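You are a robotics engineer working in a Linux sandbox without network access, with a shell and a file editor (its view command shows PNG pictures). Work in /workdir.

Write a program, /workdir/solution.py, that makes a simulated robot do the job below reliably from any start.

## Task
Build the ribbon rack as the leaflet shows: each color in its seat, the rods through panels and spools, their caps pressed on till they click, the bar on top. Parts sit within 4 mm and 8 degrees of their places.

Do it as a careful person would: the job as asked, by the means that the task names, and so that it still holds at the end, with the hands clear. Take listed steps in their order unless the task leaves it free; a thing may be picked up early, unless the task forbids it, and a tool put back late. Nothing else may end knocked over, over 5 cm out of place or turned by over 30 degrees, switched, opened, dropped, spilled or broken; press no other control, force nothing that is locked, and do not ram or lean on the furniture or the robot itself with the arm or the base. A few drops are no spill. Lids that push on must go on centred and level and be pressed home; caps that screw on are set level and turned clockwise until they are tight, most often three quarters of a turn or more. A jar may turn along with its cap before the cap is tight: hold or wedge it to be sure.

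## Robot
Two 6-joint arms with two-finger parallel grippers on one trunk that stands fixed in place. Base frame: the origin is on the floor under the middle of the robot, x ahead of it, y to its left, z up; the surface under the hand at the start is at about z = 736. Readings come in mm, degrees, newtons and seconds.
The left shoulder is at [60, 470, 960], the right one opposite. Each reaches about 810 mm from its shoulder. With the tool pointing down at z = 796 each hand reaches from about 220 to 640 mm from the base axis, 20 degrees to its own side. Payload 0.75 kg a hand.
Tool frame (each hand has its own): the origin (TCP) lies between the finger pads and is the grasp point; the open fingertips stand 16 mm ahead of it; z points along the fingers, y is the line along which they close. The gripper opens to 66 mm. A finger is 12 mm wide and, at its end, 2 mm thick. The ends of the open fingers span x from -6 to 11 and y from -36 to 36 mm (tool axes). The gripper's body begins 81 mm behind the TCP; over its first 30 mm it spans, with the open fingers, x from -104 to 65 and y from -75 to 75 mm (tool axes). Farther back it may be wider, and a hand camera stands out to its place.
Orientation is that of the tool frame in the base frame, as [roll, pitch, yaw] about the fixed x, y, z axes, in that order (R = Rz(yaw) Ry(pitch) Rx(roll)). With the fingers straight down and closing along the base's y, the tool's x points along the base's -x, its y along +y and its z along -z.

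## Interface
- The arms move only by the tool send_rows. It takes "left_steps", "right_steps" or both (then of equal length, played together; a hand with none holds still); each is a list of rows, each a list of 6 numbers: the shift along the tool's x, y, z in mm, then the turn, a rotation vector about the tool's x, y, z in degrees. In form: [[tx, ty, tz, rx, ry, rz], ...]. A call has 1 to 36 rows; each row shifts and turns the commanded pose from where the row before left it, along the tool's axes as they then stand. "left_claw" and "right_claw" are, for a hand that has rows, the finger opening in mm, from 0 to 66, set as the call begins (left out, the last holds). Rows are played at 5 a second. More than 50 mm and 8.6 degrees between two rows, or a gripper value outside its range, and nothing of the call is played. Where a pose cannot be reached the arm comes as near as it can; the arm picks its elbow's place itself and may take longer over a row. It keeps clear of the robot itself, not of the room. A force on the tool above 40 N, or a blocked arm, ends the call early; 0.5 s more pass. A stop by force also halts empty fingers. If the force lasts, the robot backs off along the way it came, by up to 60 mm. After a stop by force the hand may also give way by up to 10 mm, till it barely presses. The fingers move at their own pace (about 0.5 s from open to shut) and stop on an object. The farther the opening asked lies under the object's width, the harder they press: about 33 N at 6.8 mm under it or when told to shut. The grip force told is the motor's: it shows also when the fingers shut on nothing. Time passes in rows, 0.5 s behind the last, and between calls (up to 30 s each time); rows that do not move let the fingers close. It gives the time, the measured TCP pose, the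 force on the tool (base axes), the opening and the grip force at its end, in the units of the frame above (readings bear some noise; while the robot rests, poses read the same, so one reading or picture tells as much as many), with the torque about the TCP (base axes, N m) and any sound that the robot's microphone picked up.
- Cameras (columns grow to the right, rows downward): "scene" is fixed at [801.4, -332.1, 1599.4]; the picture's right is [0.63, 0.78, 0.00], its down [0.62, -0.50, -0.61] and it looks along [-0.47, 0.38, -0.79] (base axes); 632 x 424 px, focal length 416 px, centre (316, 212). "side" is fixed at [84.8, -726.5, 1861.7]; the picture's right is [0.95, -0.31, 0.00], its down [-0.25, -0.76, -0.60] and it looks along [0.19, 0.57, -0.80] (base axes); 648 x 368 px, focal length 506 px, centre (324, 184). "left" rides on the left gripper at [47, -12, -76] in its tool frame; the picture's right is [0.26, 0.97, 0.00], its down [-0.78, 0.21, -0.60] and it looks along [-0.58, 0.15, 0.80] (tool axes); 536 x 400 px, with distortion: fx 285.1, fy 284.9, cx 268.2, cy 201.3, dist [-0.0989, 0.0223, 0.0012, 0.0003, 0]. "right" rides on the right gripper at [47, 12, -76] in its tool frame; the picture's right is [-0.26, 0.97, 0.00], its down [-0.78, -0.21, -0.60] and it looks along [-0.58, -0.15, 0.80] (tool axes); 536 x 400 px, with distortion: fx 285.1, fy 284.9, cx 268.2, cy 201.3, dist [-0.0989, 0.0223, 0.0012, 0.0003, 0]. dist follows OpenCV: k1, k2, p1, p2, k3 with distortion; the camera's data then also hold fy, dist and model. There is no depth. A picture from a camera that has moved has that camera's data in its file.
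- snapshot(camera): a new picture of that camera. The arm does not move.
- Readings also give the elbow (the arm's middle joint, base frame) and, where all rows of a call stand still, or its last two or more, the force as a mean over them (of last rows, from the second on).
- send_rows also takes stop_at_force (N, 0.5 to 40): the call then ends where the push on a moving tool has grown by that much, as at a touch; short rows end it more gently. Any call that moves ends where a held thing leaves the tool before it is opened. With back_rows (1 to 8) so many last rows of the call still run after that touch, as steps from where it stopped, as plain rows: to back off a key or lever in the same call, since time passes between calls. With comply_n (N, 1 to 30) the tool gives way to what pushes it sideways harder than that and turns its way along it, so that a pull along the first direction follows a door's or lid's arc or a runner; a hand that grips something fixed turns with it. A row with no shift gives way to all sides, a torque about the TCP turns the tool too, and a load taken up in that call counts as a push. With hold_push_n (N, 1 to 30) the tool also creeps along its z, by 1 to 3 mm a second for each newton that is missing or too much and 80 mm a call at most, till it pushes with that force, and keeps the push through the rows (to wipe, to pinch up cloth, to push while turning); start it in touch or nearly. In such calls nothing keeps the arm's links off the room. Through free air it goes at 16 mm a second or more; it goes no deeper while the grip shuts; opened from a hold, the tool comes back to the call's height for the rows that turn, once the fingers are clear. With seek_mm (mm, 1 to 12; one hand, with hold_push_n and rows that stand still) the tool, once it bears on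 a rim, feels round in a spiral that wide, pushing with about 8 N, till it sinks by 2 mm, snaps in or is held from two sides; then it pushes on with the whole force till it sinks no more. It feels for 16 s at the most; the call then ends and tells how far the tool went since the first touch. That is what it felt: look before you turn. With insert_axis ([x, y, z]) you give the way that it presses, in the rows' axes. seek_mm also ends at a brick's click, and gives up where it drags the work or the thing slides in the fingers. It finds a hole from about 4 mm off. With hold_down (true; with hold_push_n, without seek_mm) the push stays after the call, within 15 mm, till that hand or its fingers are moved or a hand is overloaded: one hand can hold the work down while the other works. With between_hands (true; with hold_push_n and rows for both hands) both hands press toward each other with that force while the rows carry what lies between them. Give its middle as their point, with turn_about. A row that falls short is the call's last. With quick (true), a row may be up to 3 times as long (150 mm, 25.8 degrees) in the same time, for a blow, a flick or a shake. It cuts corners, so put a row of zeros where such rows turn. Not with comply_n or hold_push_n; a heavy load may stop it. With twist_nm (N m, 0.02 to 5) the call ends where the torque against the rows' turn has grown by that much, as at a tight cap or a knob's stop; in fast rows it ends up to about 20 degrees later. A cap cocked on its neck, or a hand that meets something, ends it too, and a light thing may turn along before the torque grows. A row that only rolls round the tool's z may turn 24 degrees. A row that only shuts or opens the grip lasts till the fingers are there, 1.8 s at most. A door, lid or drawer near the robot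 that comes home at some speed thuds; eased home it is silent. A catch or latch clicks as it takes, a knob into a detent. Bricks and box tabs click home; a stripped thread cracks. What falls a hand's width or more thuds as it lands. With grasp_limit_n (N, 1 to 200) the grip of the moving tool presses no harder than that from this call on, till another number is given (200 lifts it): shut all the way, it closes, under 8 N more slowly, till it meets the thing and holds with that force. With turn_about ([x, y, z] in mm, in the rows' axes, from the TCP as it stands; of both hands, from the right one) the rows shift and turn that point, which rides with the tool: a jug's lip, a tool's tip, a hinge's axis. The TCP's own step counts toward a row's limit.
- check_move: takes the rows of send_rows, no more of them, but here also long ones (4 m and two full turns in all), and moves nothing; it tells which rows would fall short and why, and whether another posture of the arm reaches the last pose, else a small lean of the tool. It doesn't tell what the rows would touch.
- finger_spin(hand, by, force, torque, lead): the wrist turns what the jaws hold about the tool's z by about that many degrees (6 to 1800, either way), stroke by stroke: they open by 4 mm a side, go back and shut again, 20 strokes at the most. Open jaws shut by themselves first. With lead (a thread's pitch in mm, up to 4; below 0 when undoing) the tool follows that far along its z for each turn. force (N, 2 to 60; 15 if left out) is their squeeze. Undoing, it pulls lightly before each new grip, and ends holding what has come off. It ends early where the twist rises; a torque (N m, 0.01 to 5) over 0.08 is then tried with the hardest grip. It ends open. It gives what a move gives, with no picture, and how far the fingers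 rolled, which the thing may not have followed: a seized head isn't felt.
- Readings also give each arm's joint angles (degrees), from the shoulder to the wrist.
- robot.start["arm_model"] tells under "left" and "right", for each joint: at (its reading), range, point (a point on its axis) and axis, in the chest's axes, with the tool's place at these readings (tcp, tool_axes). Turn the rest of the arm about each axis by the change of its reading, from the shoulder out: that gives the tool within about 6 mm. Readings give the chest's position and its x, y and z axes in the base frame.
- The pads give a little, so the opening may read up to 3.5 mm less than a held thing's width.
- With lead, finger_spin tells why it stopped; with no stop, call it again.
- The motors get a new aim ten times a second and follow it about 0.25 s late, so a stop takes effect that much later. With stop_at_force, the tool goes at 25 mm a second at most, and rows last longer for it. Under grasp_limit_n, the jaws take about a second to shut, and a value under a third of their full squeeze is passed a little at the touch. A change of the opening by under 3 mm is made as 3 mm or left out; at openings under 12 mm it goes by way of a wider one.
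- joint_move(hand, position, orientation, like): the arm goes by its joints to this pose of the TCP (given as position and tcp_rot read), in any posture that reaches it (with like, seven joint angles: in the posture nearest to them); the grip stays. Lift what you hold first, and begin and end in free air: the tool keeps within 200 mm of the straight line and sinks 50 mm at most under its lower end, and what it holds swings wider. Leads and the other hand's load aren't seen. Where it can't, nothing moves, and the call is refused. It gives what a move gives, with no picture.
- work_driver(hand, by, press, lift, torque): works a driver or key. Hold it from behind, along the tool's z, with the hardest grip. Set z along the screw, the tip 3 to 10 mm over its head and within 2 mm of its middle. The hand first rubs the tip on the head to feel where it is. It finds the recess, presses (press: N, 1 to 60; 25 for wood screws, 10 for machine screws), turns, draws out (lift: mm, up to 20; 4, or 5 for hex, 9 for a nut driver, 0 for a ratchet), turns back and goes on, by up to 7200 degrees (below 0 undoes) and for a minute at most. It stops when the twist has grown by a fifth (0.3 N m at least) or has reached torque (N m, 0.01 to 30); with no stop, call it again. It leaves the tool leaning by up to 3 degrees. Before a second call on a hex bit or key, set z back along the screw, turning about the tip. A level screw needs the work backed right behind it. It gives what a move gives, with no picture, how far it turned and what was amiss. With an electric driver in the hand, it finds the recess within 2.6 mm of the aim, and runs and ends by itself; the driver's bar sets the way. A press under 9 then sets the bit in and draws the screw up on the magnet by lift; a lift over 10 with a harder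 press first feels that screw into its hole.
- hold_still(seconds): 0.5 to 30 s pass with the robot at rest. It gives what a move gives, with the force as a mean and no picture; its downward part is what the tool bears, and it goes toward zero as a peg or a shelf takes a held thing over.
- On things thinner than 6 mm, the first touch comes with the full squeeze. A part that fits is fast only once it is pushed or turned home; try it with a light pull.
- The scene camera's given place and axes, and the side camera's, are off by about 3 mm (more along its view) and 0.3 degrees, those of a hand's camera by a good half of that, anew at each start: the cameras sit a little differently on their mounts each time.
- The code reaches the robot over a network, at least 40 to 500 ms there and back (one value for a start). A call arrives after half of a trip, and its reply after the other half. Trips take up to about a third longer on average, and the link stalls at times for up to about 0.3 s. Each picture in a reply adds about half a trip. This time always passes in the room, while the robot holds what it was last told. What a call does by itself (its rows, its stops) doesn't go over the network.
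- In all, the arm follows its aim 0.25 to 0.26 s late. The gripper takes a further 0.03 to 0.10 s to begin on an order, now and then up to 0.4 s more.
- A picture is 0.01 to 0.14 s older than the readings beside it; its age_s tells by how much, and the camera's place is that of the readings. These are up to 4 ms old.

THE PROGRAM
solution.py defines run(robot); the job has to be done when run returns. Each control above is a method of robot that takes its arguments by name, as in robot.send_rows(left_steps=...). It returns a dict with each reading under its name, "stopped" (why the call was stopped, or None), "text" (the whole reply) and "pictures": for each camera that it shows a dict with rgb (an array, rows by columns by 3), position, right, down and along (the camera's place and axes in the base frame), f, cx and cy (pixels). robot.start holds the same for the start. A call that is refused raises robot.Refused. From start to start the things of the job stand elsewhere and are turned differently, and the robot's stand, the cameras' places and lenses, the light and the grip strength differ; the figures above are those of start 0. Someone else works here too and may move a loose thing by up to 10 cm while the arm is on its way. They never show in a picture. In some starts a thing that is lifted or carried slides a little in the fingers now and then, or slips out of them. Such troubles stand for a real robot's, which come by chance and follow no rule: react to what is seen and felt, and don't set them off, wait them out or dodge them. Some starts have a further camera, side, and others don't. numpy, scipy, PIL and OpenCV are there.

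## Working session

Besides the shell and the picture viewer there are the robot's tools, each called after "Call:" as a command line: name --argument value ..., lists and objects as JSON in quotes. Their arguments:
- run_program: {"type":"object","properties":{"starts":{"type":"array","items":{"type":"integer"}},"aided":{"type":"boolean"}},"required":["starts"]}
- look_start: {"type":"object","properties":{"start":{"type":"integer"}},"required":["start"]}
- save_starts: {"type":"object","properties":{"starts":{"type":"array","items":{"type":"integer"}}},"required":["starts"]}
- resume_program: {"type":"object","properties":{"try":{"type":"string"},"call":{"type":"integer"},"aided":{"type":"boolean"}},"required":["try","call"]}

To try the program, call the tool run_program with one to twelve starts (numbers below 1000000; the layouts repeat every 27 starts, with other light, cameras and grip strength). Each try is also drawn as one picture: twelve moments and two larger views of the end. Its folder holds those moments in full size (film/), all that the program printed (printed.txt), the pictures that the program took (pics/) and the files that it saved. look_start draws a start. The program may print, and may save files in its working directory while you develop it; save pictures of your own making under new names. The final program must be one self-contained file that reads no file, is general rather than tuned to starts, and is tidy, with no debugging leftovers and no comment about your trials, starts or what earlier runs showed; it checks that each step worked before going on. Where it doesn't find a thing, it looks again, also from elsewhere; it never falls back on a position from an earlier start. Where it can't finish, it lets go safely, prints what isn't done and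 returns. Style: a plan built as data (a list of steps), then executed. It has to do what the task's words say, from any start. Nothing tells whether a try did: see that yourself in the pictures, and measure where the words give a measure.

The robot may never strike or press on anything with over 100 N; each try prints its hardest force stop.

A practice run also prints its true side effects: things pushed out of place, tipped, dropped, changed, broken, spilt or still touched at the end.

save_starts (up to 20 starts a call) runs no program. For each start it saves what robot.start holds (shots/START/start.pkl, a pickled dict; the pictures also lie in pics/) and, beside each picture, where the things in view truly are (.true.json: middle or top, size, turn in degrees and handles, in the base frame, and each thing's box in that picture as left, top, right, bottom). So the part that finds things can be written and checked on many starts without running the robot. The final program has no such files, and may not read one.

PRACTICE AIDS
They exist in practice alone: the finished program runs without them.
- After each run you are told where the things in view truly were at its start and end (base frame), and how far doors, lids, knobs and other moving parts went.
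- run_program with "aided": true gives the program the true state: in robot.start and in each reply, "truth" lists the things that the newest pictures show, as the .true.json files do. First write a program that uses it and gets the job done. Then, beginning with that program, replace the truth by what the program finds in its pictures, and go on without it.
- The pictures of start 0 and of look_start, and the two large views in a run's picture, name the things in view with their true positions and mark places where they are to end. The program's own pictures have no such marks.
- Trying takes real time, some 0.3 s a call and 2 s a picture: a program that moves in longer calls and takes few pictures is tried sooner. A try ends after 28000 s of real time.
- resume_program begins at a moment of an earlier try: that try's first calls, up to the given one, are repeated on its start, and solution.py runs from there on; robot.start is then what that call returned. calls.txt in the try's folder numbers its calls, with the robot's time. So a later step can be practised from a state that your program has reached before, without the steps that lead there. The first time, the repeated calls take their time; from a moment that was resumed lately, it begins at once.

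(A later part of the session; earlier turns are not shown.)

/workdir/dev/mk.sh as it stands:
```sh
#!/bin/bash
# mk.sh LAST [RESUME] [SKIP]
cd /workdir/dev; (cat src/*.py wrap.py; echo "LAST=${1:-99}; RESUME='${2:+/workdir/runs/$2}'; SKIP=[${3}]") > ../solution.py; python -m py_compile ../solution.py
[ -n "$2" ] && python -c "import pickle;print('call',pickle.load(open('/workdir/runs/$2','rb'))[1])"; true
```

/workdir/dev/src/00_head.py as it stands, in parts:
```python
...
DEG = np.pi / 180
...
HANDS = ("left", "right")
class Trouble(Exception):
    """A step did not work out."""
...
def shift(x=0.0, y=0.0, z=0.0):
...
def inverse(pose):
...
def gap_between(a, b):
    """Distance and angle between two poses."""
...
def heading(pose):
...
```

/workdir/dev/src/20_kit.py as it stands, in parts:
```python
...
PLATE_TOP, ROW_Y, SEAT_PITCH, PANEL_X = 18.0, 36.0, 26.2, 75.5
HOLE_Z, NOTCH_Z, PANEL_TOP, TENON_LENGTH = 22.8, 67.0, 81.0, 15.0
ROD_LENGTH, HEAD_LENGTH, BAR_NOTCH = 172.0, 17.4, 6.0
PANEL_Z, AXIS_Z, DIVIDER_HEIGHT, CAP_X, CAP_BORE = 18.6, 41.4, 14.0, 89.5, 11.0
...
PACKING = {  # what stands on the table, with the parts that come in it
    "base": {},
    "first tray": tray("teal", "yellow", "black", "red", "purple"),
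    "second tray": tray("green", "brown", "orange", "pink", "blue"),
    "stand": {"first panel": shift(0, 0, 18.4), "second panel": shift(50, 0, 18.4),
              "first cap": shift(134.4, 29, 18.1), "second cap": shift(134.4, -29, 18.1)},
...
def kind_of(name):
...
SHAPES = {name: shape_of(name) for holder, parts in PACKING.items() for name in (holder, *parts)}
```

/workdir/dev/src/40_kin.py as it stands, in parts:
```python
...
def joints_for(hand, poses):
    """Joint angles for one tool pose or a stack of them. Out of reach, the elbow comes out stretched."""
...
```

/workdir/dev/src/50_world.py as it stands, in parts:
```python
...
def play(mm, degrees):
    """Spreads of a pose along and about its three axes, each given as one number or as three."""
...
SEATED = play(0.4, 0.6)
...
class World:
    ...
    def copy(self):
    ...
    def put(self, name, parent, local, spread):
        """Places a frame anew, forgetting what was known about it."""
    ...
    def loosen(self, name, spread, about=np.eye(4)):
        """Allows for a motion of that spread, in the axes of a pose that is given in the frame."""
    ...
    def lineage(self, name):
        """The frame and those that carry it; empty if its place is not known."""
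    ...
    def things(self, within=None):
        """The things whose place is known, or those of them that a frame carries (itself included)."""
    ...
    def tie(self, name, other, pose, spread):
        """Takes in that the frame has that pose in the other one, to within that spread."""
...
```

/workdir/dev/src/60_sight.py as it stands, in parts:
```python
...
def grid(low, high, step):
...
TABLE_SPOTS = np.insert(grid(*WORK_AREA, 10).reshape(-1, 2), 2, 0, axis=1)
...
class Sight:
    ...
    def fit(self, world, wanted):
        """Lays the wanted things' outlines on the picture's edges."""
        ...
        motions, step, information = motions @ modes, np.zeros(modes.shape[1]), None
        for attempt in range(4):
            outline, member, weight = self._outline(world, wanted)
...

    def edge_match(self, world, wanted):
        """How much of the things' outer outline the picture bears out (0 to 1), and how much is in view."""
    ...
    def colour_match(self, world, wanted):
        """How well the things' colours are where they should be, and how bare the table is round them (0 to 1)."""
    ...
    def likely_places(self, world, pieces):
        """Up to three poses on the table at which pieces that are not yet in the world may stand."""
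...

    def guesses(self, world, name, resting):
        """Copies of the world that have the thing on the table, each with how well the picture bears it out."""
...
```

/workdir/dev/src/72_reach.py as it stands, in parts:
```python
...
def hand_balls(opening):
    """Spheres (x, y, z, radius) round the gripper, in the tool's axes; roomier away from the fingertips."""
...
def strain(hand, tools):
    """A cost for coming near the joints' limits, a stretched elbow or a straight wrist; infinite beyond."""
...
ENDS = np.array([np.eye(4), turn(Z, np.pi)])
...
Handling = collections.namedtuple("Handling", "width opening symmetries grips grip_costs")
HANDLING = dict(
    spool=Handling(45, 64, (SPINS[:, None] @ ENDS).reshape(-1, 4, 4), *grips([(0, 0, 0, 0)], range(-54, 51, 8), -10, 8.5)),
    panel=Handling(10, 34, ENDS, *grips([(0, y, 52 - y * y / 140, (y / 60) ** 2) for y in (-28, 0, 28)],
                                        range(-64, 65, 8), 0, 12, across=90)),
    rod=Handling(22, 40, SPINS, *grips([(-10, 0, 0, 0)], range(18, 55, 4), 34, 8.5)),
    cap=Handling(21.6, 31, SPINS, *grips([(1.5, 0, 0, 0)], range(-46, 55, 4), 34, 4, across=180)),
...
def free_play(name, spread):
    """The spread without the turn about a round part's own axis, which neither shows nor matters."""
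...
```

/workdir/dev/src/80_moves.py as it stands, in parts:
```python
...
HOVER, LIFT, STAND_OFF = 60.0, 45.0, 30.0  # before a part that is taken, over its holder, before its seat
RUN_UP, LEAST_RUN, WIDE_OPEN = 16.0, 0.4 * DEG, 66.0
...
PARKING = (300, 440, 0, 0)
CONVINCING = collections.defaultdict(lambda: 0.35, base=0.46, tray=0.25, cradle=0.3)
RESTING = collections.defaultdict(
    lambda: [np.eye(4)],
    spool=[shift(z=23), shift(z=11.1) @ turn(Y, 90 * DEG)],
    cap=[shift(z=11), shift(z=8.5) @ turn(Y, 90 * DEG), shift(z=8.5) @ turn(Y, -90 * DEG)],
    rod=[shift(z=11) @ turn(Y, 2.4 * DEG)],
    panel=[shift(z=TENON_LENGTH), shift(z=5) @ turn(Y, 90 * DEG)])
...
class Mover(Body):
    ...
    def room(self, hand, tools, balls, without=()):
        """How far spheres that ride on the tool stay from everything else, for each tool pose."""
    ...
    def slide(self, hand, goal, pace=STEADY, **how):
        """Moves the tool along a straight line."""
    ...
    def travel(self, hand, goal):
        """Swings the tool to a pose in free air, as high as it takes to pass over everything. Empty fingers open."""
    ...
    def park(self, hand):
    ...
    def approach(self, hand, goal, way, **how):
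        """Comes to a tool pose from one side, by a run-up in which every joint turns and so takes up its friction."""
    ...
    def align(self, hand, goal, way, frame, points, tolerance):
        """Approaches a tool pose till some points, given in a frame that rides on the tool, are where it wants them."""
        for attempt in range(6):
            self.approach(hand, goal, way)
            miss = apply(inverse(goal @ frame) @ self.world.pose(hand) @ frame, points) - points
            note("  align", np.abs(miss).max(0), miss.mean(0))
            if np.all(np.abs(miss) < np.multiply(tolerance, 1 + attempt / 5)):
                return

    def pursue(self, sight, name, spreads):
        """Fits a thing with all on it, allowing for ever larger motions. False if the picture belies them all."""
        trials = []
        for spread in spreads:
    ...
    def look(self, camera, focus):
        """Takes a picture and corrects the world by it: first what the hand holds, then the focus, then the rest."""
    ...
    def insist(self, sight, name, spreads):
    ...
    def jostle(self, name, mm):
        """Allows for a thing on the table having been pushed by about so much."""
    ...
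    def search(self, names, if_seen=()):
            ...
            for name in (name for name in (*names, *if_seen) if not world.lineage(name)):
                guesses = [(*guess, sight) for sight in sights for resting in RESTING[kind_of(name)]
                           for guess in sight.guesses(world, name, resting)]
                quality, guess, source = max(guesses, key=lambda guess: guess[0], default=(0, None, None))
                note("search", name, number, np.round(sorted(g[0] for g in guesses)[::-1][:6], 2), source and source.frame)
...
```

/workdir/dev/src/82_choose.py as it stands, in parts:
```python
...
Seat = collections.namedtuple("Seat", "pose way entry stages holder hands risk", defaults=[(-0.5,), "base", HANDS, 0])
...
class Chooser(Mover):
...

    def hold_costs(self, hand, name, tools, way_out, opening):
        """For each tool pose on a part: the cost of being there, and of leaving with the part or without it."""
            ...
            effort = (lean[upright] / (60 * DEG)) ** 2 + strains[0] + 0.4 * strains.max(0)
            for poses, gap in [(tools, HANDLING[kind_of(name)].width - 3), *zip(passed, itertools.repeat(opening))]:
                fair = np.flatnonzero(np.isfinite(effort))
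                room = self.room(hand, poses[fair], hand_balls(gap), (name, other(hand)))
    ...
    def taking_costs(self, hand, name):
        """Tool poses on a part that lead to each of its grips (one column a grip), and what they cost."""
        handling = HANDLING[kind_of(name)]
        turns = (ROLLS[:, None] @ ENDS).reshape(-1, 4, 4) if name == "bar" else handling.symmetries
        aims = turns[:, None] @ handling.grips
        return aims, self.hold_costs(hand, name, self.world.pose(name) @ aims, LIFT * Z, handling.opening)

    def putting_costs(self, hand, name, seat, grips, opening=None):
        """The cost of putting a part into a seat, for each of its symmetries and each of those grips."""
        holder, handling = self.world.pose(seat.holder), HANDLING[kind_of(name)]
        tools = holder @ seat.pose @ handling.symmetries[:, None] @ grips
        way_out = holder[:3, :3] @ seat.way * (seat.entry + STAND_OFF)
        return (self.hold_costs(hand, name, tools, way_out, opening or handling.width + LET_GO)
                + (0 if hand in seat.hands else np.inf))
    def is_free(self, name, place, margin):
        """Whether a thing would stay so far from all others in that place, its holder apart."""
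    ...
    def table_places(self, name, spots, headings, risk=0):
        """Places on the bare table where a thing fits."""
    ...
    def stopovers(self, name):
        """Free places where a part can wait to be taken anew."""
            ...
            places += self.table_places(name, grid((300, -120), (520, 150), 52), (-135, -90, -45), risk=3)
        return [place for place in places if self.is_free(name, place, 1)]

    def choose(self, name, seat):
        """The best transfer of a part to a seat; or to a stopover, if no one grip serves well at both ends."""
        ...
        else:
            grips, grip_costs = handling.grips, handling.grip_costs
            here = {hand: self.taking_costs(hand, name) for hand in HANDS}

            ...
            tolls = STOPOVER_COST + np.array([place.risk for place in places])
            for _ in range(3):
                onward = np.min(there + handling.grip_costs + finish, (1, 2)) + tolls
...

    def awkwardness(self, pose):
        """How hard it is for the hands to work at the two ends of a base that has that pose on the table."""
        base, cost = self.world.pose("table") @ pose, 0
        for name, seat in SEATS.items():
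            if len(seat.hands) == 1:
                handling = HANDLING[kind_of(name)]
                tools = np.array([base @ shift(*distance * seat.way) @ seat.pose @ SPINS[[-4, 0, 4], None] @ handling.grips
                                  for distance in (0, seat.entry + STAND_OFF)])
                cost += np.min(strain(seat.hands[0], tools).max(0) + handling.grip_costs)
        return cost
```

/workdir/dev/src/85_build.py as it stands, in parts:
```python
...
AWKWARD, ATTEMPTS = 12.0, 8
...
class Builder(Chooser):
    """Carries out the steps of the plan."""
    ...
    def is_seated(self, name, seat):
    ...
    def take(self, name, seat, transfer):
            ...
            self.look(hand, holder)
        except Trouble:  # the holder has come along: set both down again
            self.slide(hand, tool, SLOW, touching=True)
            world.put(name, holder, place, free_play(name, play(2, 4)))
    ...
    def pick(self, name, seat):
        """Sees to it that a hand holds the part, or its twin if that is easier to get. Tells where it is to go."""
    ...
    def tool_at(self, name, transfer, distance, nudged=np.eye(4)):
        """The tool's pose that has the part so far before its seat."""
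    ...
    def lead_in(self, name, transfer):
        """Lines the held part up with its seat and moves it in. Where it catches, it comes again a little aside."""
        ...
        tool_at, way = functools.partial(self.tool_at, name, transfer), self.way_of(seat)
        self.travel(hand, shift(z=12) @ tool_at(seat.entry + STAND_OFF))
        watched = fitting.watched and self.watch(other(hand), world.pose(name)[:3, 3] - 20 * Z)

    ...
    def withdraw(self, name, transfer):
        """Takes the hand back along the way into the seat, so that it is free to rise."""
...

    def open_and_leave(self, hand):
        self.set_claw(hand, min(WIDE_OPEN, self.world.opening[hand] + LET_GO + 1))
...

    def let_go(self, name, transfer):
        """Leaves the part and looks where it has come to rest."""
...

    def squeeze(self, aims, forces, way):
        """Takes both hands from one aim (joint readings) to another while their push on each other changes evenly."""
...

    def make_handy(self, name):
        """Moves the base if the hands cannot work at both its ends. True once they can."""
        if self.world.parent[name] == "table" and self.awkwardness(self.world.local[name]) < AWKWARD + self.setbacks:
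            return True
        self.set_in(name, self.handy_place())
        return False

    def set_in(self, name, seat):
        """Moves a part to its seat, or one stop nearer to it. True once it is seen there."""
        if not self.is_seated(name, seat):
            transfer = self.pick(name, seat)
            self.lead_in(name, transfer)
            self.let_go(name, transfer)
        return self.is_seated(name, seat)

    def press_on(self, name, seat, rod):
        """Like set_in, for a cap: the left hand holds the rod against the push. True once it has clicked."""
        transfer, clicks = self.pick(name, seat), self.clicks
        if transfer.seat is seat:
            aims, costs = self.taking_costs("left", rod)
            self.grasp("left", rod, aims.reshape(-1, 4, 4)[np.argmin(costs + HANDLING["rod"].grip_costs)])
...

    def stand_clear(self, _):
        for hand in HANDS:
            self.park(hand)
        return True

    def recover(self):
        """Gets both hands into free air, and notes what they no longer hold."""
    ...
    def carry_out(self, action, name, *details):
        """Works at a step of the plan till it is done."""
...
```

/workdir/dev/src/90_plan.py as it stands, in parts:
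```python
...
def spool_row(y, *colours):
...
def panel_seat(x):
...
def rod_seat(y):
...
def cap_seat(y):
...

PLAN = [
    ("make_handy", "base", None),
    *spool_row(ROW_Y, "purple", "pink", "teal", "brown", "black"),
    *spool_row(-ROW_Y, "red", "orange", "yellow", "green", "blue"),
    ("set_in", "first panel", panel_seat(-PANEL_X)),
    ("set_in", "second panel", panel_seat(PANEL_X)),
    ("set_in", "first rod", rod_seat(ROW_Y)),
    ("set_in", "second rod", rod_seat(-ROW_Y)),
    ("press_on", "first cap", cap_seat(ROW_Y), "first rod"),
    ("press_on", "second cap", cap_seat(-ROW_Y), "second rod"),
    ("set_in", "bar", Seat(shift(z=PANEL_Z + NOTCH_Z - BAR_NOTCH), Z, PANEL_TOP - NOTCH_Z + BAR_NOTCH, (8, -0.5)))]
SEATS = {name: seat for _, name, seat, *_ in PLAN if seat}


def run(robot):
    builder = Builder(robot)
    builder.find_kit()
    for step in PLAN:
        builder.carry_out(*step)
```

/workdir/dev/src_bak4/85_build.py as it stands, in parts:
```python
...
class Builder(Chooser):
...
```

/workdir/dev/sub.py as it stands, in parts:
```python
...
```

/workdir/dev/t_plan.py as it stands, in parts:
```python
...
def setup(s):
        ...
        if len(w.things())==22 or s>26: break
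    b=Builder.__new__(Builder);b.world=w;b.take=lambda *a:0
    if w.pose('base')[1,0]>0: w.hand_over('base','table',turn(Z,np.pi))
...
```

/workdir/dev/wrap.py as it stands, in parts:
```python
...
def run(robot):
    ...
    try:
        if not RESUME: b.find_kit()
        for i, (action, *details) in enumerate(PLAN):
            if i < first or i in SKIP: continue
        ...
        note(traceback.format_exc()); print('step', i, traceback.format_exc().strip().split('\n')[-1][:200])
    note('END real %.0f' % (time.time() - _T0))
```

```bash
cd /workdir/dev && cat > /tmp/e.py <<'E'
from sub import *
between('85_build.py','''        except Trouble:
            self.withdraw(name, transfer)''','    def open_and_leave','''        except Trouble:  # back along the way in, so that the hand is free to rise
            if self.grips(hand, name):
                length = max(0, (outside - world.pose(hand))[:3, 3] @ way)
                self.slide(hand, shift(*length * way) @ world.pose(hand), touching=True)
            raise

''')
sub('85_build.py',('''        self.travel(hand, shift(z=12) @ tool_at(seat.entry + STAND_OFF))
''','''        outside = tool_at(seat.entry + STAND_OFF)
        self.travel(hand, shift(z=12) @ outside)
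'''))
between('85_build.py','    def let_go(','    def squeeze','''    def inspect(self, hand, name):
        """Looks where a part has come to rest."""
        world, holder = self.world, self.world.parent[name]
        threaded = kind_of(name) == "rod" and holder == "base"
        sight = self.look(hand, holder)
        before = world.local[name]
        self.insist(sight, name, [play((3, 0.4, 0.4), 0.2), play((10, 0.6, 0.6), 0.3)] if threaded
                    else [play(1.2, 2), play(6, 12)])
        note("seated", name, (world.local[name] - before)[:3, 3], gap_between(world.local[name], before)[1] / DEG, sight.edge_match(world, [name]), sight.colour_match(world, [name]))

    def let_go(self, name, transfer):
        self.world.put(name, transfer.seat.holder, transfer.goal, play(0, 0))
        self.jostle(transfer.seat.holder, 0.7)
        self.open_and_leave(transfer.hand)
        self.inspect(transfer.hand, name)

''')
between('85_build.py','    def make_handy(','    def press_on','''    def make_handy(self, name):
        """Moves the base if the hands cannot work at both its ends. True once they can."""
        if self.world.parent[name] == "table" and self.awkwardness(self.world.local[name]) < AWKWARD:
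            return True
        self.set_in(name, self.handy_place())
        return False

    def set_in(self, name, seat):
        """Moves a part to its seat, or one stop nearer to it. True once it is seen there."""
        if self.is_seated(name, seat):
            _, hand, aim, *_ = self.choose(name, seat)
            self.travel(hand, self.world.pose(name) @ aim @ shift(z=-HOVER))
            self.inspect(hand, name)
        else:
            transfer = self.pick(name, seat)
            self.lead_in(name, transfer)
            self.let_go(name, transfer)
        return self.is_seated(name, seat)

''')
sub('85_build.py',('''    def recover(self):''','''    def give_up(self):
        """Lays down what the hands hold, and takes them out of the way."""
        for hand in HANDS:
            for name in self.world.things(hand):
                transfers = [self.choose(name, place) for place in self.stopovers(name)]
                for transfer in sorted(transfers, key=lambda transfer: transfer.cost)[:3]:
                    with contextlib.suppress(Trouble, self.robot.Refused):
                        if self.world.things(hand) and np.isfinite(transfer.cost):
                            self.lead_in(name, transfer)
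                            self.let_go(name, transfer)
            with contextlib.suppress(Trouble, self.robot.Refused):
                self.park(hand)

    def recover(self):'''))
between('82_choose.py','    def awkwardness(',None,'''    def awkwardness(self, pose):
        """How hard it would be to put in the rods and the caps with the base in that pose on the table."""
        trial, cost = copy.copy(self), 0
        trial.world = self.world.copy()
        trial.world.put("base", "table", pose, SEATED)
        for name, seat in SEATS.items():
            trial.world.put(name, "base", seat.pose, SEATED)
            if len(seat.hands) == 1 and np.isfinite(cost):
                handling = HANDLING[kind_of(name)]
                cost += np.min(trial.putting_costs(*seat.hands, name, seat, handling.grips) + handling.grip_costs)
        return cost

    def handy_place(self):
        """A place for the base that is easy to bring it to and easy to work at."""
        here = self.world.pose("base", "table")[:2, 3]
        places = list(self.table_places("base", grid((340, -100), (530, 230), 12), range(-114, -65, 8)))
        places.sort(key=lambda place: self.awkwardness(place.pose) + np.linalg.norm(place.pose[:2, 3] - here) / 200)
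        for place in places[:30]:
            if np.isfinite(self.choose("base", place).cost):
                return place
        raise Trouble("there is no better place for the base")


''')
sub('82_choose.py',('''    def hold_costs(''','''    setbacks = 0  # in the step at hand; after one, other grips get a chance

    def way_of(self, seat):
        return self.world.pose(seat.holder)[:3, :3] @ seat.way

    def hold_costs('''),
('''        holder, handling = self.world.pose(seat.holder), HANDLING[kind_of(name)]
        tools = holder @ seat.pose @ handling.symmetries[:, None] @ grips
        way_out = holder[:3, :3] @ seat.way * (seat.entry + STAND_OFF)
''','''        handling = HANDLING[kind_of(name)]
        tools = self.world.pose(seat.holder) @ seat.pose @ handling.symmetries[:, None] @ grips
        way_out = self.way_of(seat) * (seat.entry + STAND_OFF)
'''),
('''            grips, grip_costs = handling.grips, handling.grip_costs
''','''            whims = np.random.default_rng(self.setbacks).uniform(0, min(self.setbacks, 3) / 2, len(handling.grips))
            grips, grip_costs = handling.grips, handling.grip_costs + whims
'''),
('''        return [place for place in places if self.is_free(name, place, 1)]''','''        return [place for place in places if self.world.lineage(place.holder) and self.is_free(name, place, 1)]'''))
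sub('80_moves.py',('''            if np.all(np.abs(miss) < np.multiply(tolerance, 1 + attempt / 5)):
                return
''','''            if np.all(np.abs(miss) < np.multiply(tolerance, 1 + attempt / 5)):
                return
            blocked += np.abs(miss).max() > 4.5
            if blocked == 3:
                raise Trouble(f"something is in the {hand} hand's way")
'''),('''        for attempt in range(6):
            self.approach(hand, goal, way)''','''        blocked = 0
        for attempt in range(6):
            self.approach(hand, goal, way)'''),
('''CONVINCING =''','''SEARCH_ORDER = ["stand", "second tray", "base", "cradle", "first tray", "bar",
                *(part for parts in PACKING.values() for part in parts)]
CONVINCING ='''),
('''                guesses = [(*guess, sight) for sight in sights for resting in RESTING[kind_of(name)]
                           for guess in sight.guesses(world, name, resting)]
''','''                homes = [(holder, parts[name]) for holder, parts in PACKING.items() if name in parts]
                homes += [("base", SEATS[name].pose)] if name in SEATS and name in world.local else []
                guesses = [(sight.judge(guess, name), guess, sight) for sight in sights
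                           for guess in sight.guesses(world, name, RESTING[kind_of(name)], homes)]
'''))
between('60_sight.py','    def guesses(',None,'''    def guesses(self, world, name, restings, homes):
        """Copies of the world that have the thing somewhere on the table, or in one of its (holder, pose) homes."""
        for resting in restings:
            pieces = [(SHAPES[name], resting)] + [(SHAPES[part], resting @ world.local[part])
                                                  for part in SHAPES if world.parent.get(part) == name]
            for place in self.likely_places(world, pieces):
                guess = world.copy()
                guess.put(name, "table", place @ resting, play(0, 0))
                guess.loosen(name, play((80, 80, 0), (0, 0, 20)), inverse(resting))
                guess.tie(name, self.frame, guess.pose(name, self.frame), play(12, 8))
                yield guess
        for holder, pose in homes:
            if world.lineage(holder):
                guess = world.copy()
                guess.put(name, holder, pose, free_play(name, play(4, 6)))
                yield guess

    def judge(self, guess, name):
        """Fits a thing in a guessed world, and tells how well the picture bears it out (0 to 1)."""
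        self.fit(guess, guess.things(name))
        edges, in_view = self.edge_match(guess, guess.things(name))
        colours, bare = self.colour_match(guess, guess.things(name))
        return edges * colours * (bare ** 2 * in_view if guess.parent[name] == "table" else min(1, 3 * in_view))


''')
between('90_plan.py','''PLAN = [''',None,'''PLAN = [
    ("make_handy", "base"),
    *spool_row(ROW_Y, "purple", "pink", "teal", "brown", "black"),
    *spool_row(-ROW_Y, "red", "orange", "yellow", "green", "blue"),
    ("set_in", "first panel", panel_seat(-PANEL_X)),
    ("set_in", "second panel", panel_seat(PANEL_X)),
    ("set_in", "first rod", rod_seat(ROW_Y)),
    ("set_in", "second rod", rod_seat(-ROW_Y)),
    ("press_on", "first cap", cap_seat(ROW_Y), "first rod"),
    ("press_on", "second cap", cap_seat(-ROW_Y), "second rod"),
    ("set_in", "bar", Seat(shift(z=PANEL_Z + NOTCH_Z - BAR_NOTCH), Z, PANEL_TOP - NOTCH_Z + BAR_NOTCH, (8, -0.5)))]
SEATS = {name: details[0] for _, name, *details in PLAN if details}


def run(robot):
    builder = Builder(robot)
    for number, step in enumerate(PLAN):
        try:
            builder.carry_out(*step)
        except Trouble as trouble:
            print(f"Giving up: {trouble}. Not in place: " + ", ".join(name for _, name, *_ in PLAN[number:]))
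            break
    else:
        print("The rack is built.")
    builder.stand_clear()
''')
sub('85_build.py',('''    def stand_clear(self, _):
        for hand in HANDS:
            self.park(hand)
        return True

''',''),('def give_up','def stand_clear'))
E
PYTHONPATH=. python /tmp/e.py && python - <<'E'
s=open('/workdir/dev/wrap.py').read()
s=s.replace("        if not RESUME: b.find_kit()\n","")
s=s.replace("    note('END real","    if LAST > 50:\n        try: b.stand_clear()\n        except Exception: note(traceback.format_exc()); print('stand_clear failed')\n    note('END real")
open('/workdir/dev/wrap.py','w').write(s)
s=open('/workdir/dev/t_plan.py').read()
s=s.replace("b.take=lambda *a:0","b.take=lambda *a:0;b.bare=TABLE_SPOTS[:,0]>215").replace("range(3)","range(4)")
open('/workdir/dev/t_plan.py','w').write(s)
E
cat > t_aw.py <<'E'
from t_plan import *
for s in list(range(27))+[28]:
    b,w=setup(s);t=time.time();print(s,'%.1f (%.2fs)'%(b.awkwardness(w.local['base']),time.time()-t),end=' | ',flush=True)
E
export OMP_NUM_THREADS=1 OPENBLAS_NUM_THREADS=1; python t_aw.py; (python t_plan.py 0 1 2 3 4 5 6 7 8 9 10 11 12 13 > /tmp/a.txt 2>&1 & python t_plan.py 14 15 17 18 19 20 21 22 23 24 25 26 > /tmp/b.txt 2>&1; wait); echo; cat /tmp/a.txt /tmp/b.txt | grep -v choice
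```

```text
0 2.7 (0.18s) | 1 2.8 (0.16s) | 2 2.7 (0.15s) | 3 inf (0.07s) | 4 3.6 (0.14s) | 5 3.0 (0.14s) | 6 4.2 (0.12s) | 7 5.7 (0.13s) | 8 3.0 (0.14s) | 9 2.9 (0.15s) | 10 2.8 (0.16s) | 11 2.8 (0.14s) | 12 2.7 (0.17s) | 13 3.0 (0.14s) | 14 2.8 (0.14s) | 15 2.7 (0.15s) | 16 inf (0.01s) | 17 2.9 (0.13s) | 18 2.9 (0.13s) | 19 2.8 (0.12s) | 20 2.7 (0.15s) | 21 2.9 (0.12s) | 22 2.8 (0.16s) | 23 2.8 (0.19s) | 24 2.7 (0.13s) | 25 2.7 (0.18s) | 26 2.7 (0.16s) | 28 inf (0.06s) | 
 0 [413  69] -98 l0 r2 l0 r1 l1 l0 r2 l0 r1 r0 | r3Bl0 r0 | l2 l2 | r1 r2 | r2 4s
 1 [467  47] -80 l0 r3Fl0 l2 r3 l1 l0 r1 l0 r1 r1 | r7Bl1 r1 | l2 l2 | r3 r9Sr3 | l1 19s
 2 [515 -17] -85 l1 r4 l2 r2 l4Fr1 l0 r1 l1 r0 r0 | r8Bl2 r0 | l1 l1 | r2 r2 | r3 5s
 3 [381 440] -81 l0 l0 XX l0 l1 l0 l0 l2 l0 l0 | l3 l1 | l2 l2 | XX XX | l0 5s
 4 [459  25] -63 l0 r3Bl0 l1 r3 l2 l0 r1 l0 r0 r0 | r6Br2 r0 | l2 l2 | r2 r2 | l1 4s
 5 [462  98] -76 l0 r3Fl0 l0 l1 l1 l0 l2 l0 l0 r1 | r9Bl2 r3 | l2 l2 | r2 r3 | l1 7s
 6 [468 133] -72 l0 l1 l0 l0 l0 l0 l0 l0 l0 r2 | XX r3 | l2 l2 | r3 r6 | l0 10s
 7 [439 207] -86 l0 l1 l1 l0 l0 l0 l0 l0 l0 r3Sl0 | l6Bl0 r6Sl2 | l2 l2 | r4 r1 | l1 6s
 8 [428 153] -81 l0 r4Fl0 l0 l2 l0 l0 r4Fl0 l0 l1 r2 | r10Bl0 r4 | l2 l2 | r2 r1 | r7Tl0 7s
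 9 [464  89] -80 l0 r4Bl0 l1 l2 l1 l0 r4Bl0 l0 l1 r1 | r8Bl2 r2 | l2 l2 | r4 r8Sr3 | l5 23s
10 [448  37] -85 l0 r2 l1 r1 l1 l0 r1 l0 r0 r0 | r6Bl1 r0 | l2 l2 | r1 r2 | l7 4s
11 [506  61] -83 l0 r4Bl1 l1 l1 l2 l0 r4Sl1 l0 l0 r1 | r12Bl1 r2 | l1 l2 | r2 r2 | l2 6s
12 [473  -7] -88 l1 r2 l1 r1 l4Br1 l0 r1 l1 r0 r0 | r6Bl1 r0 | l2 l2 | r1 r2 | r3 5s
13 [467  44] -71 l0 r4Bl0 l1 r3 l2 l0 r1 l0 r1 r1 | r8Bl1 r1 | l2 l2 | r2 r2 | l1 5s
14 [452 121] -86 l0 l0 l0 l0 l0 l0 l0 l0 l0 r1 | r12Bl0 r5 | l2 l2 | r3 r8Sr3 | l0 13s
15 [470  35] -90 l0 r3 l2 l1 l2 l0 r1 l1 l0 r0 | r6Bl1 r0 | l2 l2 | r1 r1 | l1 5s
17 [454  90] -81 l0 r3Bl0 l1 l0 l1 l0 l1 l0 l0 r1 | r7Bl0 r1 | l2 l2 | r2 r2 | l1 5s
18 [458  93] -81 l0 l1 l0 l0 l1 l0 l0 l0 l0 r1 | r7Bl0 r1 | l2 l2 | r2 r2 | r5 4s
19 [520  26] -83 l1 r4Fl1 l1 l4 r4 l0 r2 l1 r1 r1 | r9Bl2 r1 | l1 l2 | r2 r1 | r5 6s
20 [424  30] -88 l0 r2 l1 r1 l1 l0 r1 l0 r0 r0 | r5Bl0 r0 | l1 l2 | r1 r2 | r2 4s
21 [509  64] -81 l0 r3Fl1 l1 l3 l2 l0 r3Fl0 l0 l1 r1 | r20Bl1 r2 | l1 l2 | r3 r8Sr3 | l1 19s
22 [438  82] -82 l0 r3Fl0 l0 l2 l1 l0 r2 l0 l1 r1 | r5Bl1 r1 | l2 l2 | r2 r1 | l1 5s
23 [427 -42] -86 l1 r1 l1 r0 l3Br0 l0 r0 l1 r0 r0 | r3 r0 | l1 l2 | r2 r2 | l6 6s
24 [487 132] -93 l0 l2 l1 l0 l1 l0 l1 l0 l0 r2 | r11Bl0 r12Bl0 | l1 l2 | r2 r7Sr2 | l0 9s
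25 [440  20] -99 l0 r1 l1 r1 l1 l0 r1 l0 r0 r0 | r4Bl2 r0 | l1 l2 | r1 r2 | r2 4s
26 [485 -38] -80 l1 r1 l2 r1 l3Fr1 l0 r0 l1 r0 r0 | r5Br2 r0 | l1 l2 | r2 r2 | l11Tr1 6s
```

```bash
cd /workdir/dev && export OMP_NUM_THREADS=1 OPENBLAS_NUM_THREADS=1; grep -n "choice\|STEP" ../runs/021_start6/log.txt | tail -22 | cut -c1-150; cat > /tmp/t.py <<'E'
from t_plan import *
b,w=setup(6)
for n in list(SEATS)[:10]: w.put(n,'base',SEATS[n].pose,SEATED)
for n in ('first panel','second panel'):
  print(n,w.pose(n)[:3,3],heading(w.pose(n))/DEG)
  for h in HANDS:
    print(h,'take',b.taking_costs(h,n)[1].min(0).reshape(3,-1).round(0))
for p in b.stopovers('first panel')+[SEATS['first panel']]:
  print(p.holder,p.pose[:3,3])
  for h in HANDS: print(h,b.putting_costs(h,'first panel',p,HANDLING['panel'].grips,34).min(0).reshape(3,-1).round(0))
b,w=setup(3)
n='teal spool';print(w.pose(n)[:3,3],heading(w.pose(n))/DEG)
H=HANDLING['spool'];tools=(w.pose(n)@H.symmetries[:,None]@H.grips).reshape(-1,4,4);tools=tools[-tools[:,2,2]>.3]
st=strain('left',tools);ok=np.isfinite(st);tools=tools[ok];print(ok.sum())
R=np.array([b.room('left',t,hand_balls(g),(n,'right')) for t,g in((tools,42),(tools,64),(tools@shift(z=-25),64),(tools@shift(z=-60),64),(shift(z=45)@tools,64))]).T
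S=np.array([strain('left',t) for t in (tools,tools@shift(z=-60),shift(z=45)@tools)]).T
for i in np.argsort(-R.min(1))[:12]: print(R[i].round(1),S[i].round(1),(joints_for('left',tools[i])/DEG).round(),tools[i,:3,2])
E
PYTHONPATH=. python /tmp/t.py
```

```text
206:[140] choice 0.24 left base [-26.2 -36.   41.4] lean 10.00
237:[160] STEP 7 set_in ['yellow spool'] real 454 t 262.30
238:[160] choice 0.19 left base [  0.  -36.   41.4] lean 6.00
269:[180] STEP 8 set_in ['green spool'] real 502 t 293.90
270:[180] choice 0.07 left base [ 26.2 -36.   41.4] lean 6.00
299:[199] STEP 9 set_in ['blue spool'] real 547 t 321.60
300:[199] choice 1.43 right base [ 52.4 -36.   41.4] lean 22.00
330:[219] STEP 10 set_in ['first panel'] real 602 t 360.00
331:[219] choice 3.48 right second tray [-104.8    0.    27.5] lean 16.00
370:[243] choice 0.19 left base [-75.5   0.   18.6] lean 0.00
431:[279] STEP 11 set_in ['second panel'] real 757 t 451.40
432:[279] choice 2.74 right base [75.5  0.  18.6] lean 48.00
478:[307] STEP 12 set_in ['first rod'] real 837 t 494.70
479:[307] choice 1.57 left base [-80.5  36.   41.4] lean 34.00
531:[338] STEP 13 set_in ['second rod'] real 954 t 545.00
532:[338] choice 1.62 left base [-80.5 -36.   41.4] lean 34.00
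587:[370] STEP 14 press_on ['first cap'] real 1034 t 590.30
588:[370] choice 2.93 right base [89.5 36.  41.4] lean 30.00
658:[406] STEP 15 press_on ['second cap'] real 1197 t 655.30
659:[406] choice 4.85 right base [ 89.5 -36.   41.4] lean 26.00
737:[447] STEP 16 set_in ['bar'] real 1391 t 727.00
738:[447] choice 0.18 left base [ 0.   0.  79.6] lean 8.00Traceback (most recent call last):
  File "/tmp/t.py", line 1, in <module>
    from t_plan import *
  File "/workdir/dev/t_plan.py", line 1, in <module>
    from lib import *
  File "/workdir/dev/lib.py", line 2, in <module>
    for f in sorted(glob.glob('/workdir/dev/src/*.py')): exec(compile(open(f).read(),f,'exec'))
                                                         ~~~~^^^^^^^^^^^^^^^^^^^^^^^^^^^^^^^^^^
  File "/workdir/dev/src/00_head.py", line 13, in <module>
    import cv2
ModuleNotFoundError: No module named 'cv2'
```

```bash
cd /workdir/dev && export OMP_NUM_THREADS=1 OPENBLAS_NUM_THREADS=1; PYTHONPATH=.:$PYTHONPATH python /tmp/t.py; grep -n "stopovers" -A16 src_bak4/82_choose.py | head -30
```

```text
first panel [565.3  -44.55 759.4 ] -78.0
left take [[inf inf inf inf inf inf inf inf inf inf inf inf inf inf inf inf inf]
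 [inf inf inf inf inf inf inf inf inf inf inf inf inf inf inf inf inf]
 [inf inf inf inf inf inf inf inf inf inf inf inf inf inf inf inf inf]]
right take [[inf inf inf inf inf inf inf inf inf inf  4.  1.  0.  1.  1.  2.  2.]
 [inf inf inf inf inf inf inf inf inf inf inf  6. inf inf inf inf inf]
 [inf  1.  1.  1.  1.  1.  3. inf inf inf inf inf inf inf inf inf inf]]
second panel [575.7  -93.45 759.4 ] -78.0
left take [[inf inf inf inf inf inf inf inf inf inf inf inf inf inf inf inf inf]
 [inf inf inf inf inf inf inf inf inf inf inf inf inf inf inf inf inf]
 [inf inf inf inf inf inf inf inf inf inf inf inf inf inf inf inf inf]]
right take [[inf inf inf inf inf inf inf inf inf  4.  0.  0.  0.  1.  2.  2.  2.]
 [inf inf inf inf inf inf  4. inf inf inf  4.  2. inf inf inf inf inf]
 [inf  1.  2.  1.  1.  1.  1.  4. inf inf inf inf inf inf inf inf inf]]
base [75.5  0.  18.6]
left [[inf inf inf inf inf inf inf inf inf inf inf inf inf inf inf inf inf]
 [inf  2.  1.  1.  1.  1.  1.  2. inf  2.  1.  0.  1.  1.  1.  1.  4.]
 [inf inf inf inf inf inf inf inf inf inf inf inf inf inf inf inf inf]]
right [[inf inf inf inf inf inf inf inf inf inf inf inf inf inf inf inf inf]
 [inf  2.  1.  2.  8. inf inf inf inf inf inf inf inf  2.  1.  1.  4.]
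 [inf inf inf inf inf inf inf inf inf inf inf inf inf inf inf inf inf]]
stand [ 0.   0.  18.4]
left [[inf inf inf inf inf inf inf inf inf inf inf inf inf inf inf inf inf]
 [inf inf inf inf inf inf inf inf inf inf inf inf inf inf inf inf inf]
 [inf inf inf inf inf inf inf inf inf inf inf inf inf inf inf inf inf]]
right [[inf inf inf inf inf inf inf inf inf inf  4.  1.  0.  1.  1.  2.  2.]
 [inf inf inf inf inf inf inf inf inf inf inf  6. inf inf inf inf inf]
 [inf  1.  1.  1.  1.  1.  3. inf inf inf inf inf inf inf inf inf inf]]
base [-25.   0.  33.]
left [[inf  1.  1.  1.  1.  1.  0.  0.  0.  0.  0.  0.  1.  1.  1.  2.  3.]
 [ 2.  1.  1.  1.  1.  1.  1.  0.  0.  0.  0.  0.  1.  1.  1.  2.  3.]
 [inf  1.  1.  1.  1.  1.  1.  0.  0.  0.  0.  0.  0.  1.  1.  2.  2.]]
right [[inf inf inf inf inf inf inf inf inf inf inf inf inf inf inf inf inf]
 [inf inf inf inf inf inf inf inf inf inf inf inf inf inf inf inf inf]
 [inf inf inf inf inf inf inf inf inf inf inf inf inf inf inf inf inf]]
base [ 0.  0. 33.]
left [[inf  1.  1.  1.  1.  1.  0.  0.  0.  0.  0.  0.  1.  1.  1.  2.  3.]
 [ 2.  1.  1.  1.  1.  1.  1.  0.  0.  0.  0.  0.  0.  1.  1.  2.  2.]
 [inf  1.  1.  1.  1.  1.  1.  1.  0.  0.  0.  0.  0.  1.  1.  2. inf]]
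right [[inf inf inf inf inf inf inf inf inf inf inf inf inf inf inf inf inf]
 [inf inf inf inf inf inf inf inf inf inf inf inf inf inf inf inf inf]
 [inf inf inf inf inf inf inf inf inf inf inf inf inf inf inf inf inf]]
base [25.  0. 33.]
left [[inf inf inf  1.  1.  1.  1.  0.  0.  0.  0.  0.  0.  1.  1.  2.  3.]
 [inf  1.  1.  1.  1.  1.  1.  1.  0.  0.  0.  0.  0.  1.  1.  2.  3.]
 [inf  1.  1.  1.  1.  1.  1.  1.  1.  0.  0.  0.  0.  1.  1.  2. inf]]
right [[inf inf inf inf inf inf inf inf inf inf inf inf inf inf inf inf inf]
 [inf inf inf inf inf inf inf inf inf inf inf inf inf inf inf inf inf]
 [inf inf inf inf inf inf inf inf inf inf inf inf inf inf inf inf inf]]
base [-75.5   0.   18.6]
left [[inf inf inf inf inf inf inf inf inf inf inf inf inf inf inf inf inf]
 [inf  2.  1.  1.  1.  0.  0.  0.  0.  0.  0.  0.  1.  1.  1.  2. inf]
 [inf inf inf inf inf inf inf inf inf inf inf inf inf inf inf inf inf]]
right [[inf inf inf inf inf inf inf inf inf inf inf inf inf inf inf inf inf]
 [inf inf inf inf inf inf inf inf inf inf inf inf inf inf inf inf inf]
 [inf inf inf inf inf inf inf inf inf inf inf inf inf inf inf inf inf]]
[225.83 482.84 761.5 ] -78.90627698844219
515
[ 0.7  3.  11.8 27.   0.4] [0.2 0.1 0.2] [ 11.  21. 140. -15.  51. -59.] [-0.44  0.3  -0.85]
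[ 0.3  2.  11.9 27.1  0.5] [0.4 0.3 0.4] [ 13.  22. 139. -18.  53. 124.] [-0.44  0.36 -0.82]
[ 0.8  0.1 11.5 26.5  0.7] [0.2 0.1 0.2] [-18.  21. 139.  13.  52.  75.] [-0.43 -0.33 -0.84]
[ 0.8  0.1 16.4 30.2  8.2] [0.2 0.1 0.2] [  4.  22. 137.  -8.  54. -72.] [-0.52  0.14 -0.84]
[ 0.8 -0.1 15.  31.4  3.3] [0.2 0.1 0.3] [-12.  21. 139.   7.  51.  85.] [-0.47 -0.2  -0.86]
[ 0.8 -0.1 16.5 31.5  7.2] [0.2 0.1 0.2] [ -2.  21. 138.  -2.  52. -81.] [-0.51  0.01 -0.86]
[ 0.6  2.7 10.7 25.9 -0.1] [0.3 0.1 0.3] [  5.  18. 141.  -9.  48. -69.] [-0.43  0.16 -0.89]
[ 0.3  2.  10.9 26.2 -0.1] [0.4 0.3 0.4] [  7.  19. 141. -13.  49. 115.] [-0.44  0.23 -0.87]
[ 0.7 -0.2 16.6 31.8  5.4] [0.3 0.2 0.3] [ -6.  20. 138.   1.  51.  94.] [-0.5  -0.06 -0.87]
[ 0.7 -0.2 16.2 32.   5.7] [0.3 0.1 0.3] [ -8.  20. 138.   5.  51. -90.] [-0.48 -0.13 -0.87]
[ 0.7 -0.3 17.2 30.8  7.2] [0.3 0.2 0.3] [ -0.  21. 138.  -5.  53. 103.] [-0.52  0.08 -0.85]
[ 0.7 -0.3 15.  30.7  3.8] [0.3 0.2 0.3] [-14.  21. 139.  11.  52. -99.] [-0.45 -0.27 -0.85]
45:    def stopovers(self, name):
46-        """Free seats for its kind, and free places in the trays, where a part can wait to be taken anew."""
47-        world, kind = self.world, kind_of(name)
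48-        places = [seat for part, seat in SEATS.items() if kind_of(part) == kind and part != name and seat.way[2]]
49-        if kind in IN_TRAY:
50-            end, height = IN_TRAY[kind]
51-            places += [Seat(shift(x, 0, height) @ turned, Z, 5, holder)
52-                       for holder in world.things() if kind_of(holder) == "tray"
53-                       for x in np.linspace(-end, end, 5) for turned in ENDS[:1 + (kind == "cap")]]
54-        parts = [(SHAPES[part], world.pose(part)) for part in world.things() if kind_of(part) in HANDLING and part != name]
55-        return [place for place in places if clearance((world.pose(place.holder) @ place.pose)[None],
56-                                                       part_balls(SHAPES[name], np.eye(4)), parts, 0)[0] > 1]
57-
58-    def choose(self, name, seat):
59-        """The best transfer of a part to a seat; or to a stopover, if no one grip serves well at both ends."""
60-        handling, holder = HANDLING[kind_of(name)], self.world.parent[name]
61-        if holder in HANDS:
--
80:        for place in self.stopovers(name) if min(choice.cost for choice in choices) > finish.min() else ():
81-            onward = np.min(by_grip(place, handling.opening) + finish)
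82-            firsts = [transfer(hand, place, handling.opening) for hand in here]
83-            choices += [first._replace(cost=first.cost + onward) for first in firsts]
84-        return min(choices, key=lambda choice: choice.cost)
85-
86-
```

```bash
cd /workdir/dev && cat > /tmp/e.py <<'E'
from sub import *
sub('82_choose.py',('''            for poses, gap in [(tools, HANDLING[kind_of(name)].width - 3), *zip(passed, itertools.repeat(opening))]:
''','''            shut = HANDLING[kind_of(name)].width - 3
            for poses, gap in zip([tools, *passed], (shut, opening, opening, WIDE_OPEN, shut)):
'''))
sub('72_reach.py',('''    panel=Handling(10, 34, ENDS, *grips([(0, y, 52 - y * y / 140, (y / 60) ** 2) for y in (-28, 0, 28)],''','''    panel=Handling(10, 28, ENDS, *grips([(0, 0, 52, 0), (0, -26, 63, 0.5), (0, 26, 63, 0.5)],'''))
E
PYTHONPATH=. python /tmp/e.py; export OMP_NUM_THREADS=1 OPENBLAS_NUM_THREADS=1;  (python t_plan.py 0 1 2 3 4 5 6 7 8 9 10 11 12 13 > /tmp/a.txt 2>&1 & python t_plan.py 14 15 17 18 19 20 21 22 23 24 25 26 > /tmp/b.txt 2>&1; wait); echo; cat /tmp/a.txt /tmp/b.txt | grep -v choice
```

```text
 0 [413  69] -98 l0 r2 l0 r1 l1 l0 r2 l0 r1 r0 | r3Bl0 r0 | l2 l2 | r1 r2 | r2 4s
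 1 [467  47] -80 l0 r3Fl0 l2 r3 l1 l0 r1 l0 r1 r1 | r8Bl1 r1 | l2 l2 | r3 r9Sr3 | l1 19s
 2 [515 -17] -85 l1 r4 l2 r2 l4Fr1 l0 r1 l1 r0 r0 | r5 r0 | l1 l1 | r2 r2 | r3 5s
 3 [381 440] -81 l0 l0 l3 l0 l1 l0 l0 l1 l0 l0 | l2 l1 | l2 l2 | XX XX | l0 5s
 4 [459  25] -63 l0 r3Bl0 l1 r3 l2 l0 r1 l0 r0 r0 | r2 r0 | l2 l2 | r2 r2 | l1 4s
 5 [462  98] -76 l0 r3Fl0 l0 l1 l1 l0 l2 l0 l0 r1 | r6Bl2 r1 | l2 l2 | r2 r3 | l1 7s
 6 [468 133] -72 l0 l1 l0 l0 l0 l0 l0 l0 l0 r2 | r6Bl1 r2 | l2 l2 | r3 r6 | l0 10s
 7 [439 207] -86 l0 l1 l1 l0 l0 l0 l0 l0 l0 r3Sl0 | l3 r6Sl2 | l2 l2 | r4 r1 | l1 6s
 8 [428 153] -81 l0 r4Fl0 l0 l2 l0 l0 r4Fl0 l0 l1 r2 | r6Bl0 r3 | l2 l2 | r2 r1 | r7Tl0 7s
 9 [464  89] -80 l0 r4Bl0 l1 l2 l1 l0 r4Bl0 l0 l1 r1 | r6Bl2 r1 | l2 l2 | r4 r8Sr3 | l5 22s
10 [448  37] -85 l0 r2 l1 r1 l1 l0 r1 l0 r0 r0 | r6Bl1 r0 | l2 l2 | r1 r2 | l7 4s
11 [506  61] -83 l0 r4Bl1 l1 l1 l2 l0 r4Sl1 l0 l0 r1 | r8Bl4 r1 | l1 l2 | r2 r2 | l2 6s
12 [473  -7] -88 l1 r2 l1 r1 l4Br1 l0 r1 l1 r0 r0 | r6Bl1 r0 | l2 l2 | r1 r2 | r3 5s
13 [467  44] -71 l0 r4Bl0 l1 r3 l2 l0 r1 l0 r1 r1 | r4 r1 | l2 l2 | r2 r2 | l1 5s
14 [452 121] -86 l0 l0 l0 l0 l0 l0 l0 l0 l0 r1 | r6Bl0 r3 | l2 l2 | r3 r8Sr3 | l0 13s
15 [470  35] -90 l0 r3 l2 l1 l2 l0 r1 l1 l0 r0 | r6Bl3 r0 | l2 l2 | r1 r1 | l1 5s
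17 [454  90] -81 l0 r3Bl0 l1 l0 l1 l0 l1 l0 l0 r1 | r5Bl1 r1 | l2 l2 | r2 r2 | l1 5s
18 [458  93] -81 l0 l1 l0 l0 l1 l0 l0 l0 l0 r1 | r5Bl1 r1 | l2 l2 | r2 r2 | r5 4s
19 [520  26] -83 l1 r4Fl1 l1 l4 r4 l0 r2 l1 r1 r1 | r9Bl2 r1 | l1 l2 | r2 r1 | r5 7s
20 [424  30] -88 l0 r2 l1 r1 l1 l0 r1 l0 r0 r0 | r5Bl2 r0 | l1 l2 | r1 r2 | r2 4s
21 [509  64] -81 l0 r3Fl1 l1 l3 l2 l0 r3Fl0 l0 l1 r1 | r10Bl6 r2 | l1 l2 | r3 r8Sr3 | l1 19s
22 [438  82] -82 l0 r3Fl0 l0 l2 l1 l0 r2 l0 l1 r1 | r5Bl1 r1 | l2 l2 | r2 r1 | l1 5s
23 [427 -42] -86 l1 r1 l1 r0 l3Br0 l0 r0 l1 r0 r0 | r2 r0 | l1 l2 | r2 r2 | l6 6s
24 [487 132] -93 l0 l2 l1 l0 l1 l0 l1 l0 l0 r2 | r10Bl0 r12Bl0 | l1 l2 | r2 r7Sr2 | l0 9s
25 [440  20] -99 l0 r1 l1 r1 l1 l0 r1 l0 r0 r0 | r4Bl2 r0 | l1 l2 | r1 r2 | r2 4s
26 [485 -38] -80 l1 r1 l2 r1 l3Fr1 l0 r0 l1 r0 r0 | r2 r0 | l1 l2 | r2 r2 | l11Tr1 6s
```

```bash
cd /workdir/dev && ./mk.sh 99 && python -m pyflakes ../solution.py 2>/dev/null | head; rm -rf src_bak5; cp -r src src_bak5
```

```text
(no output)
```

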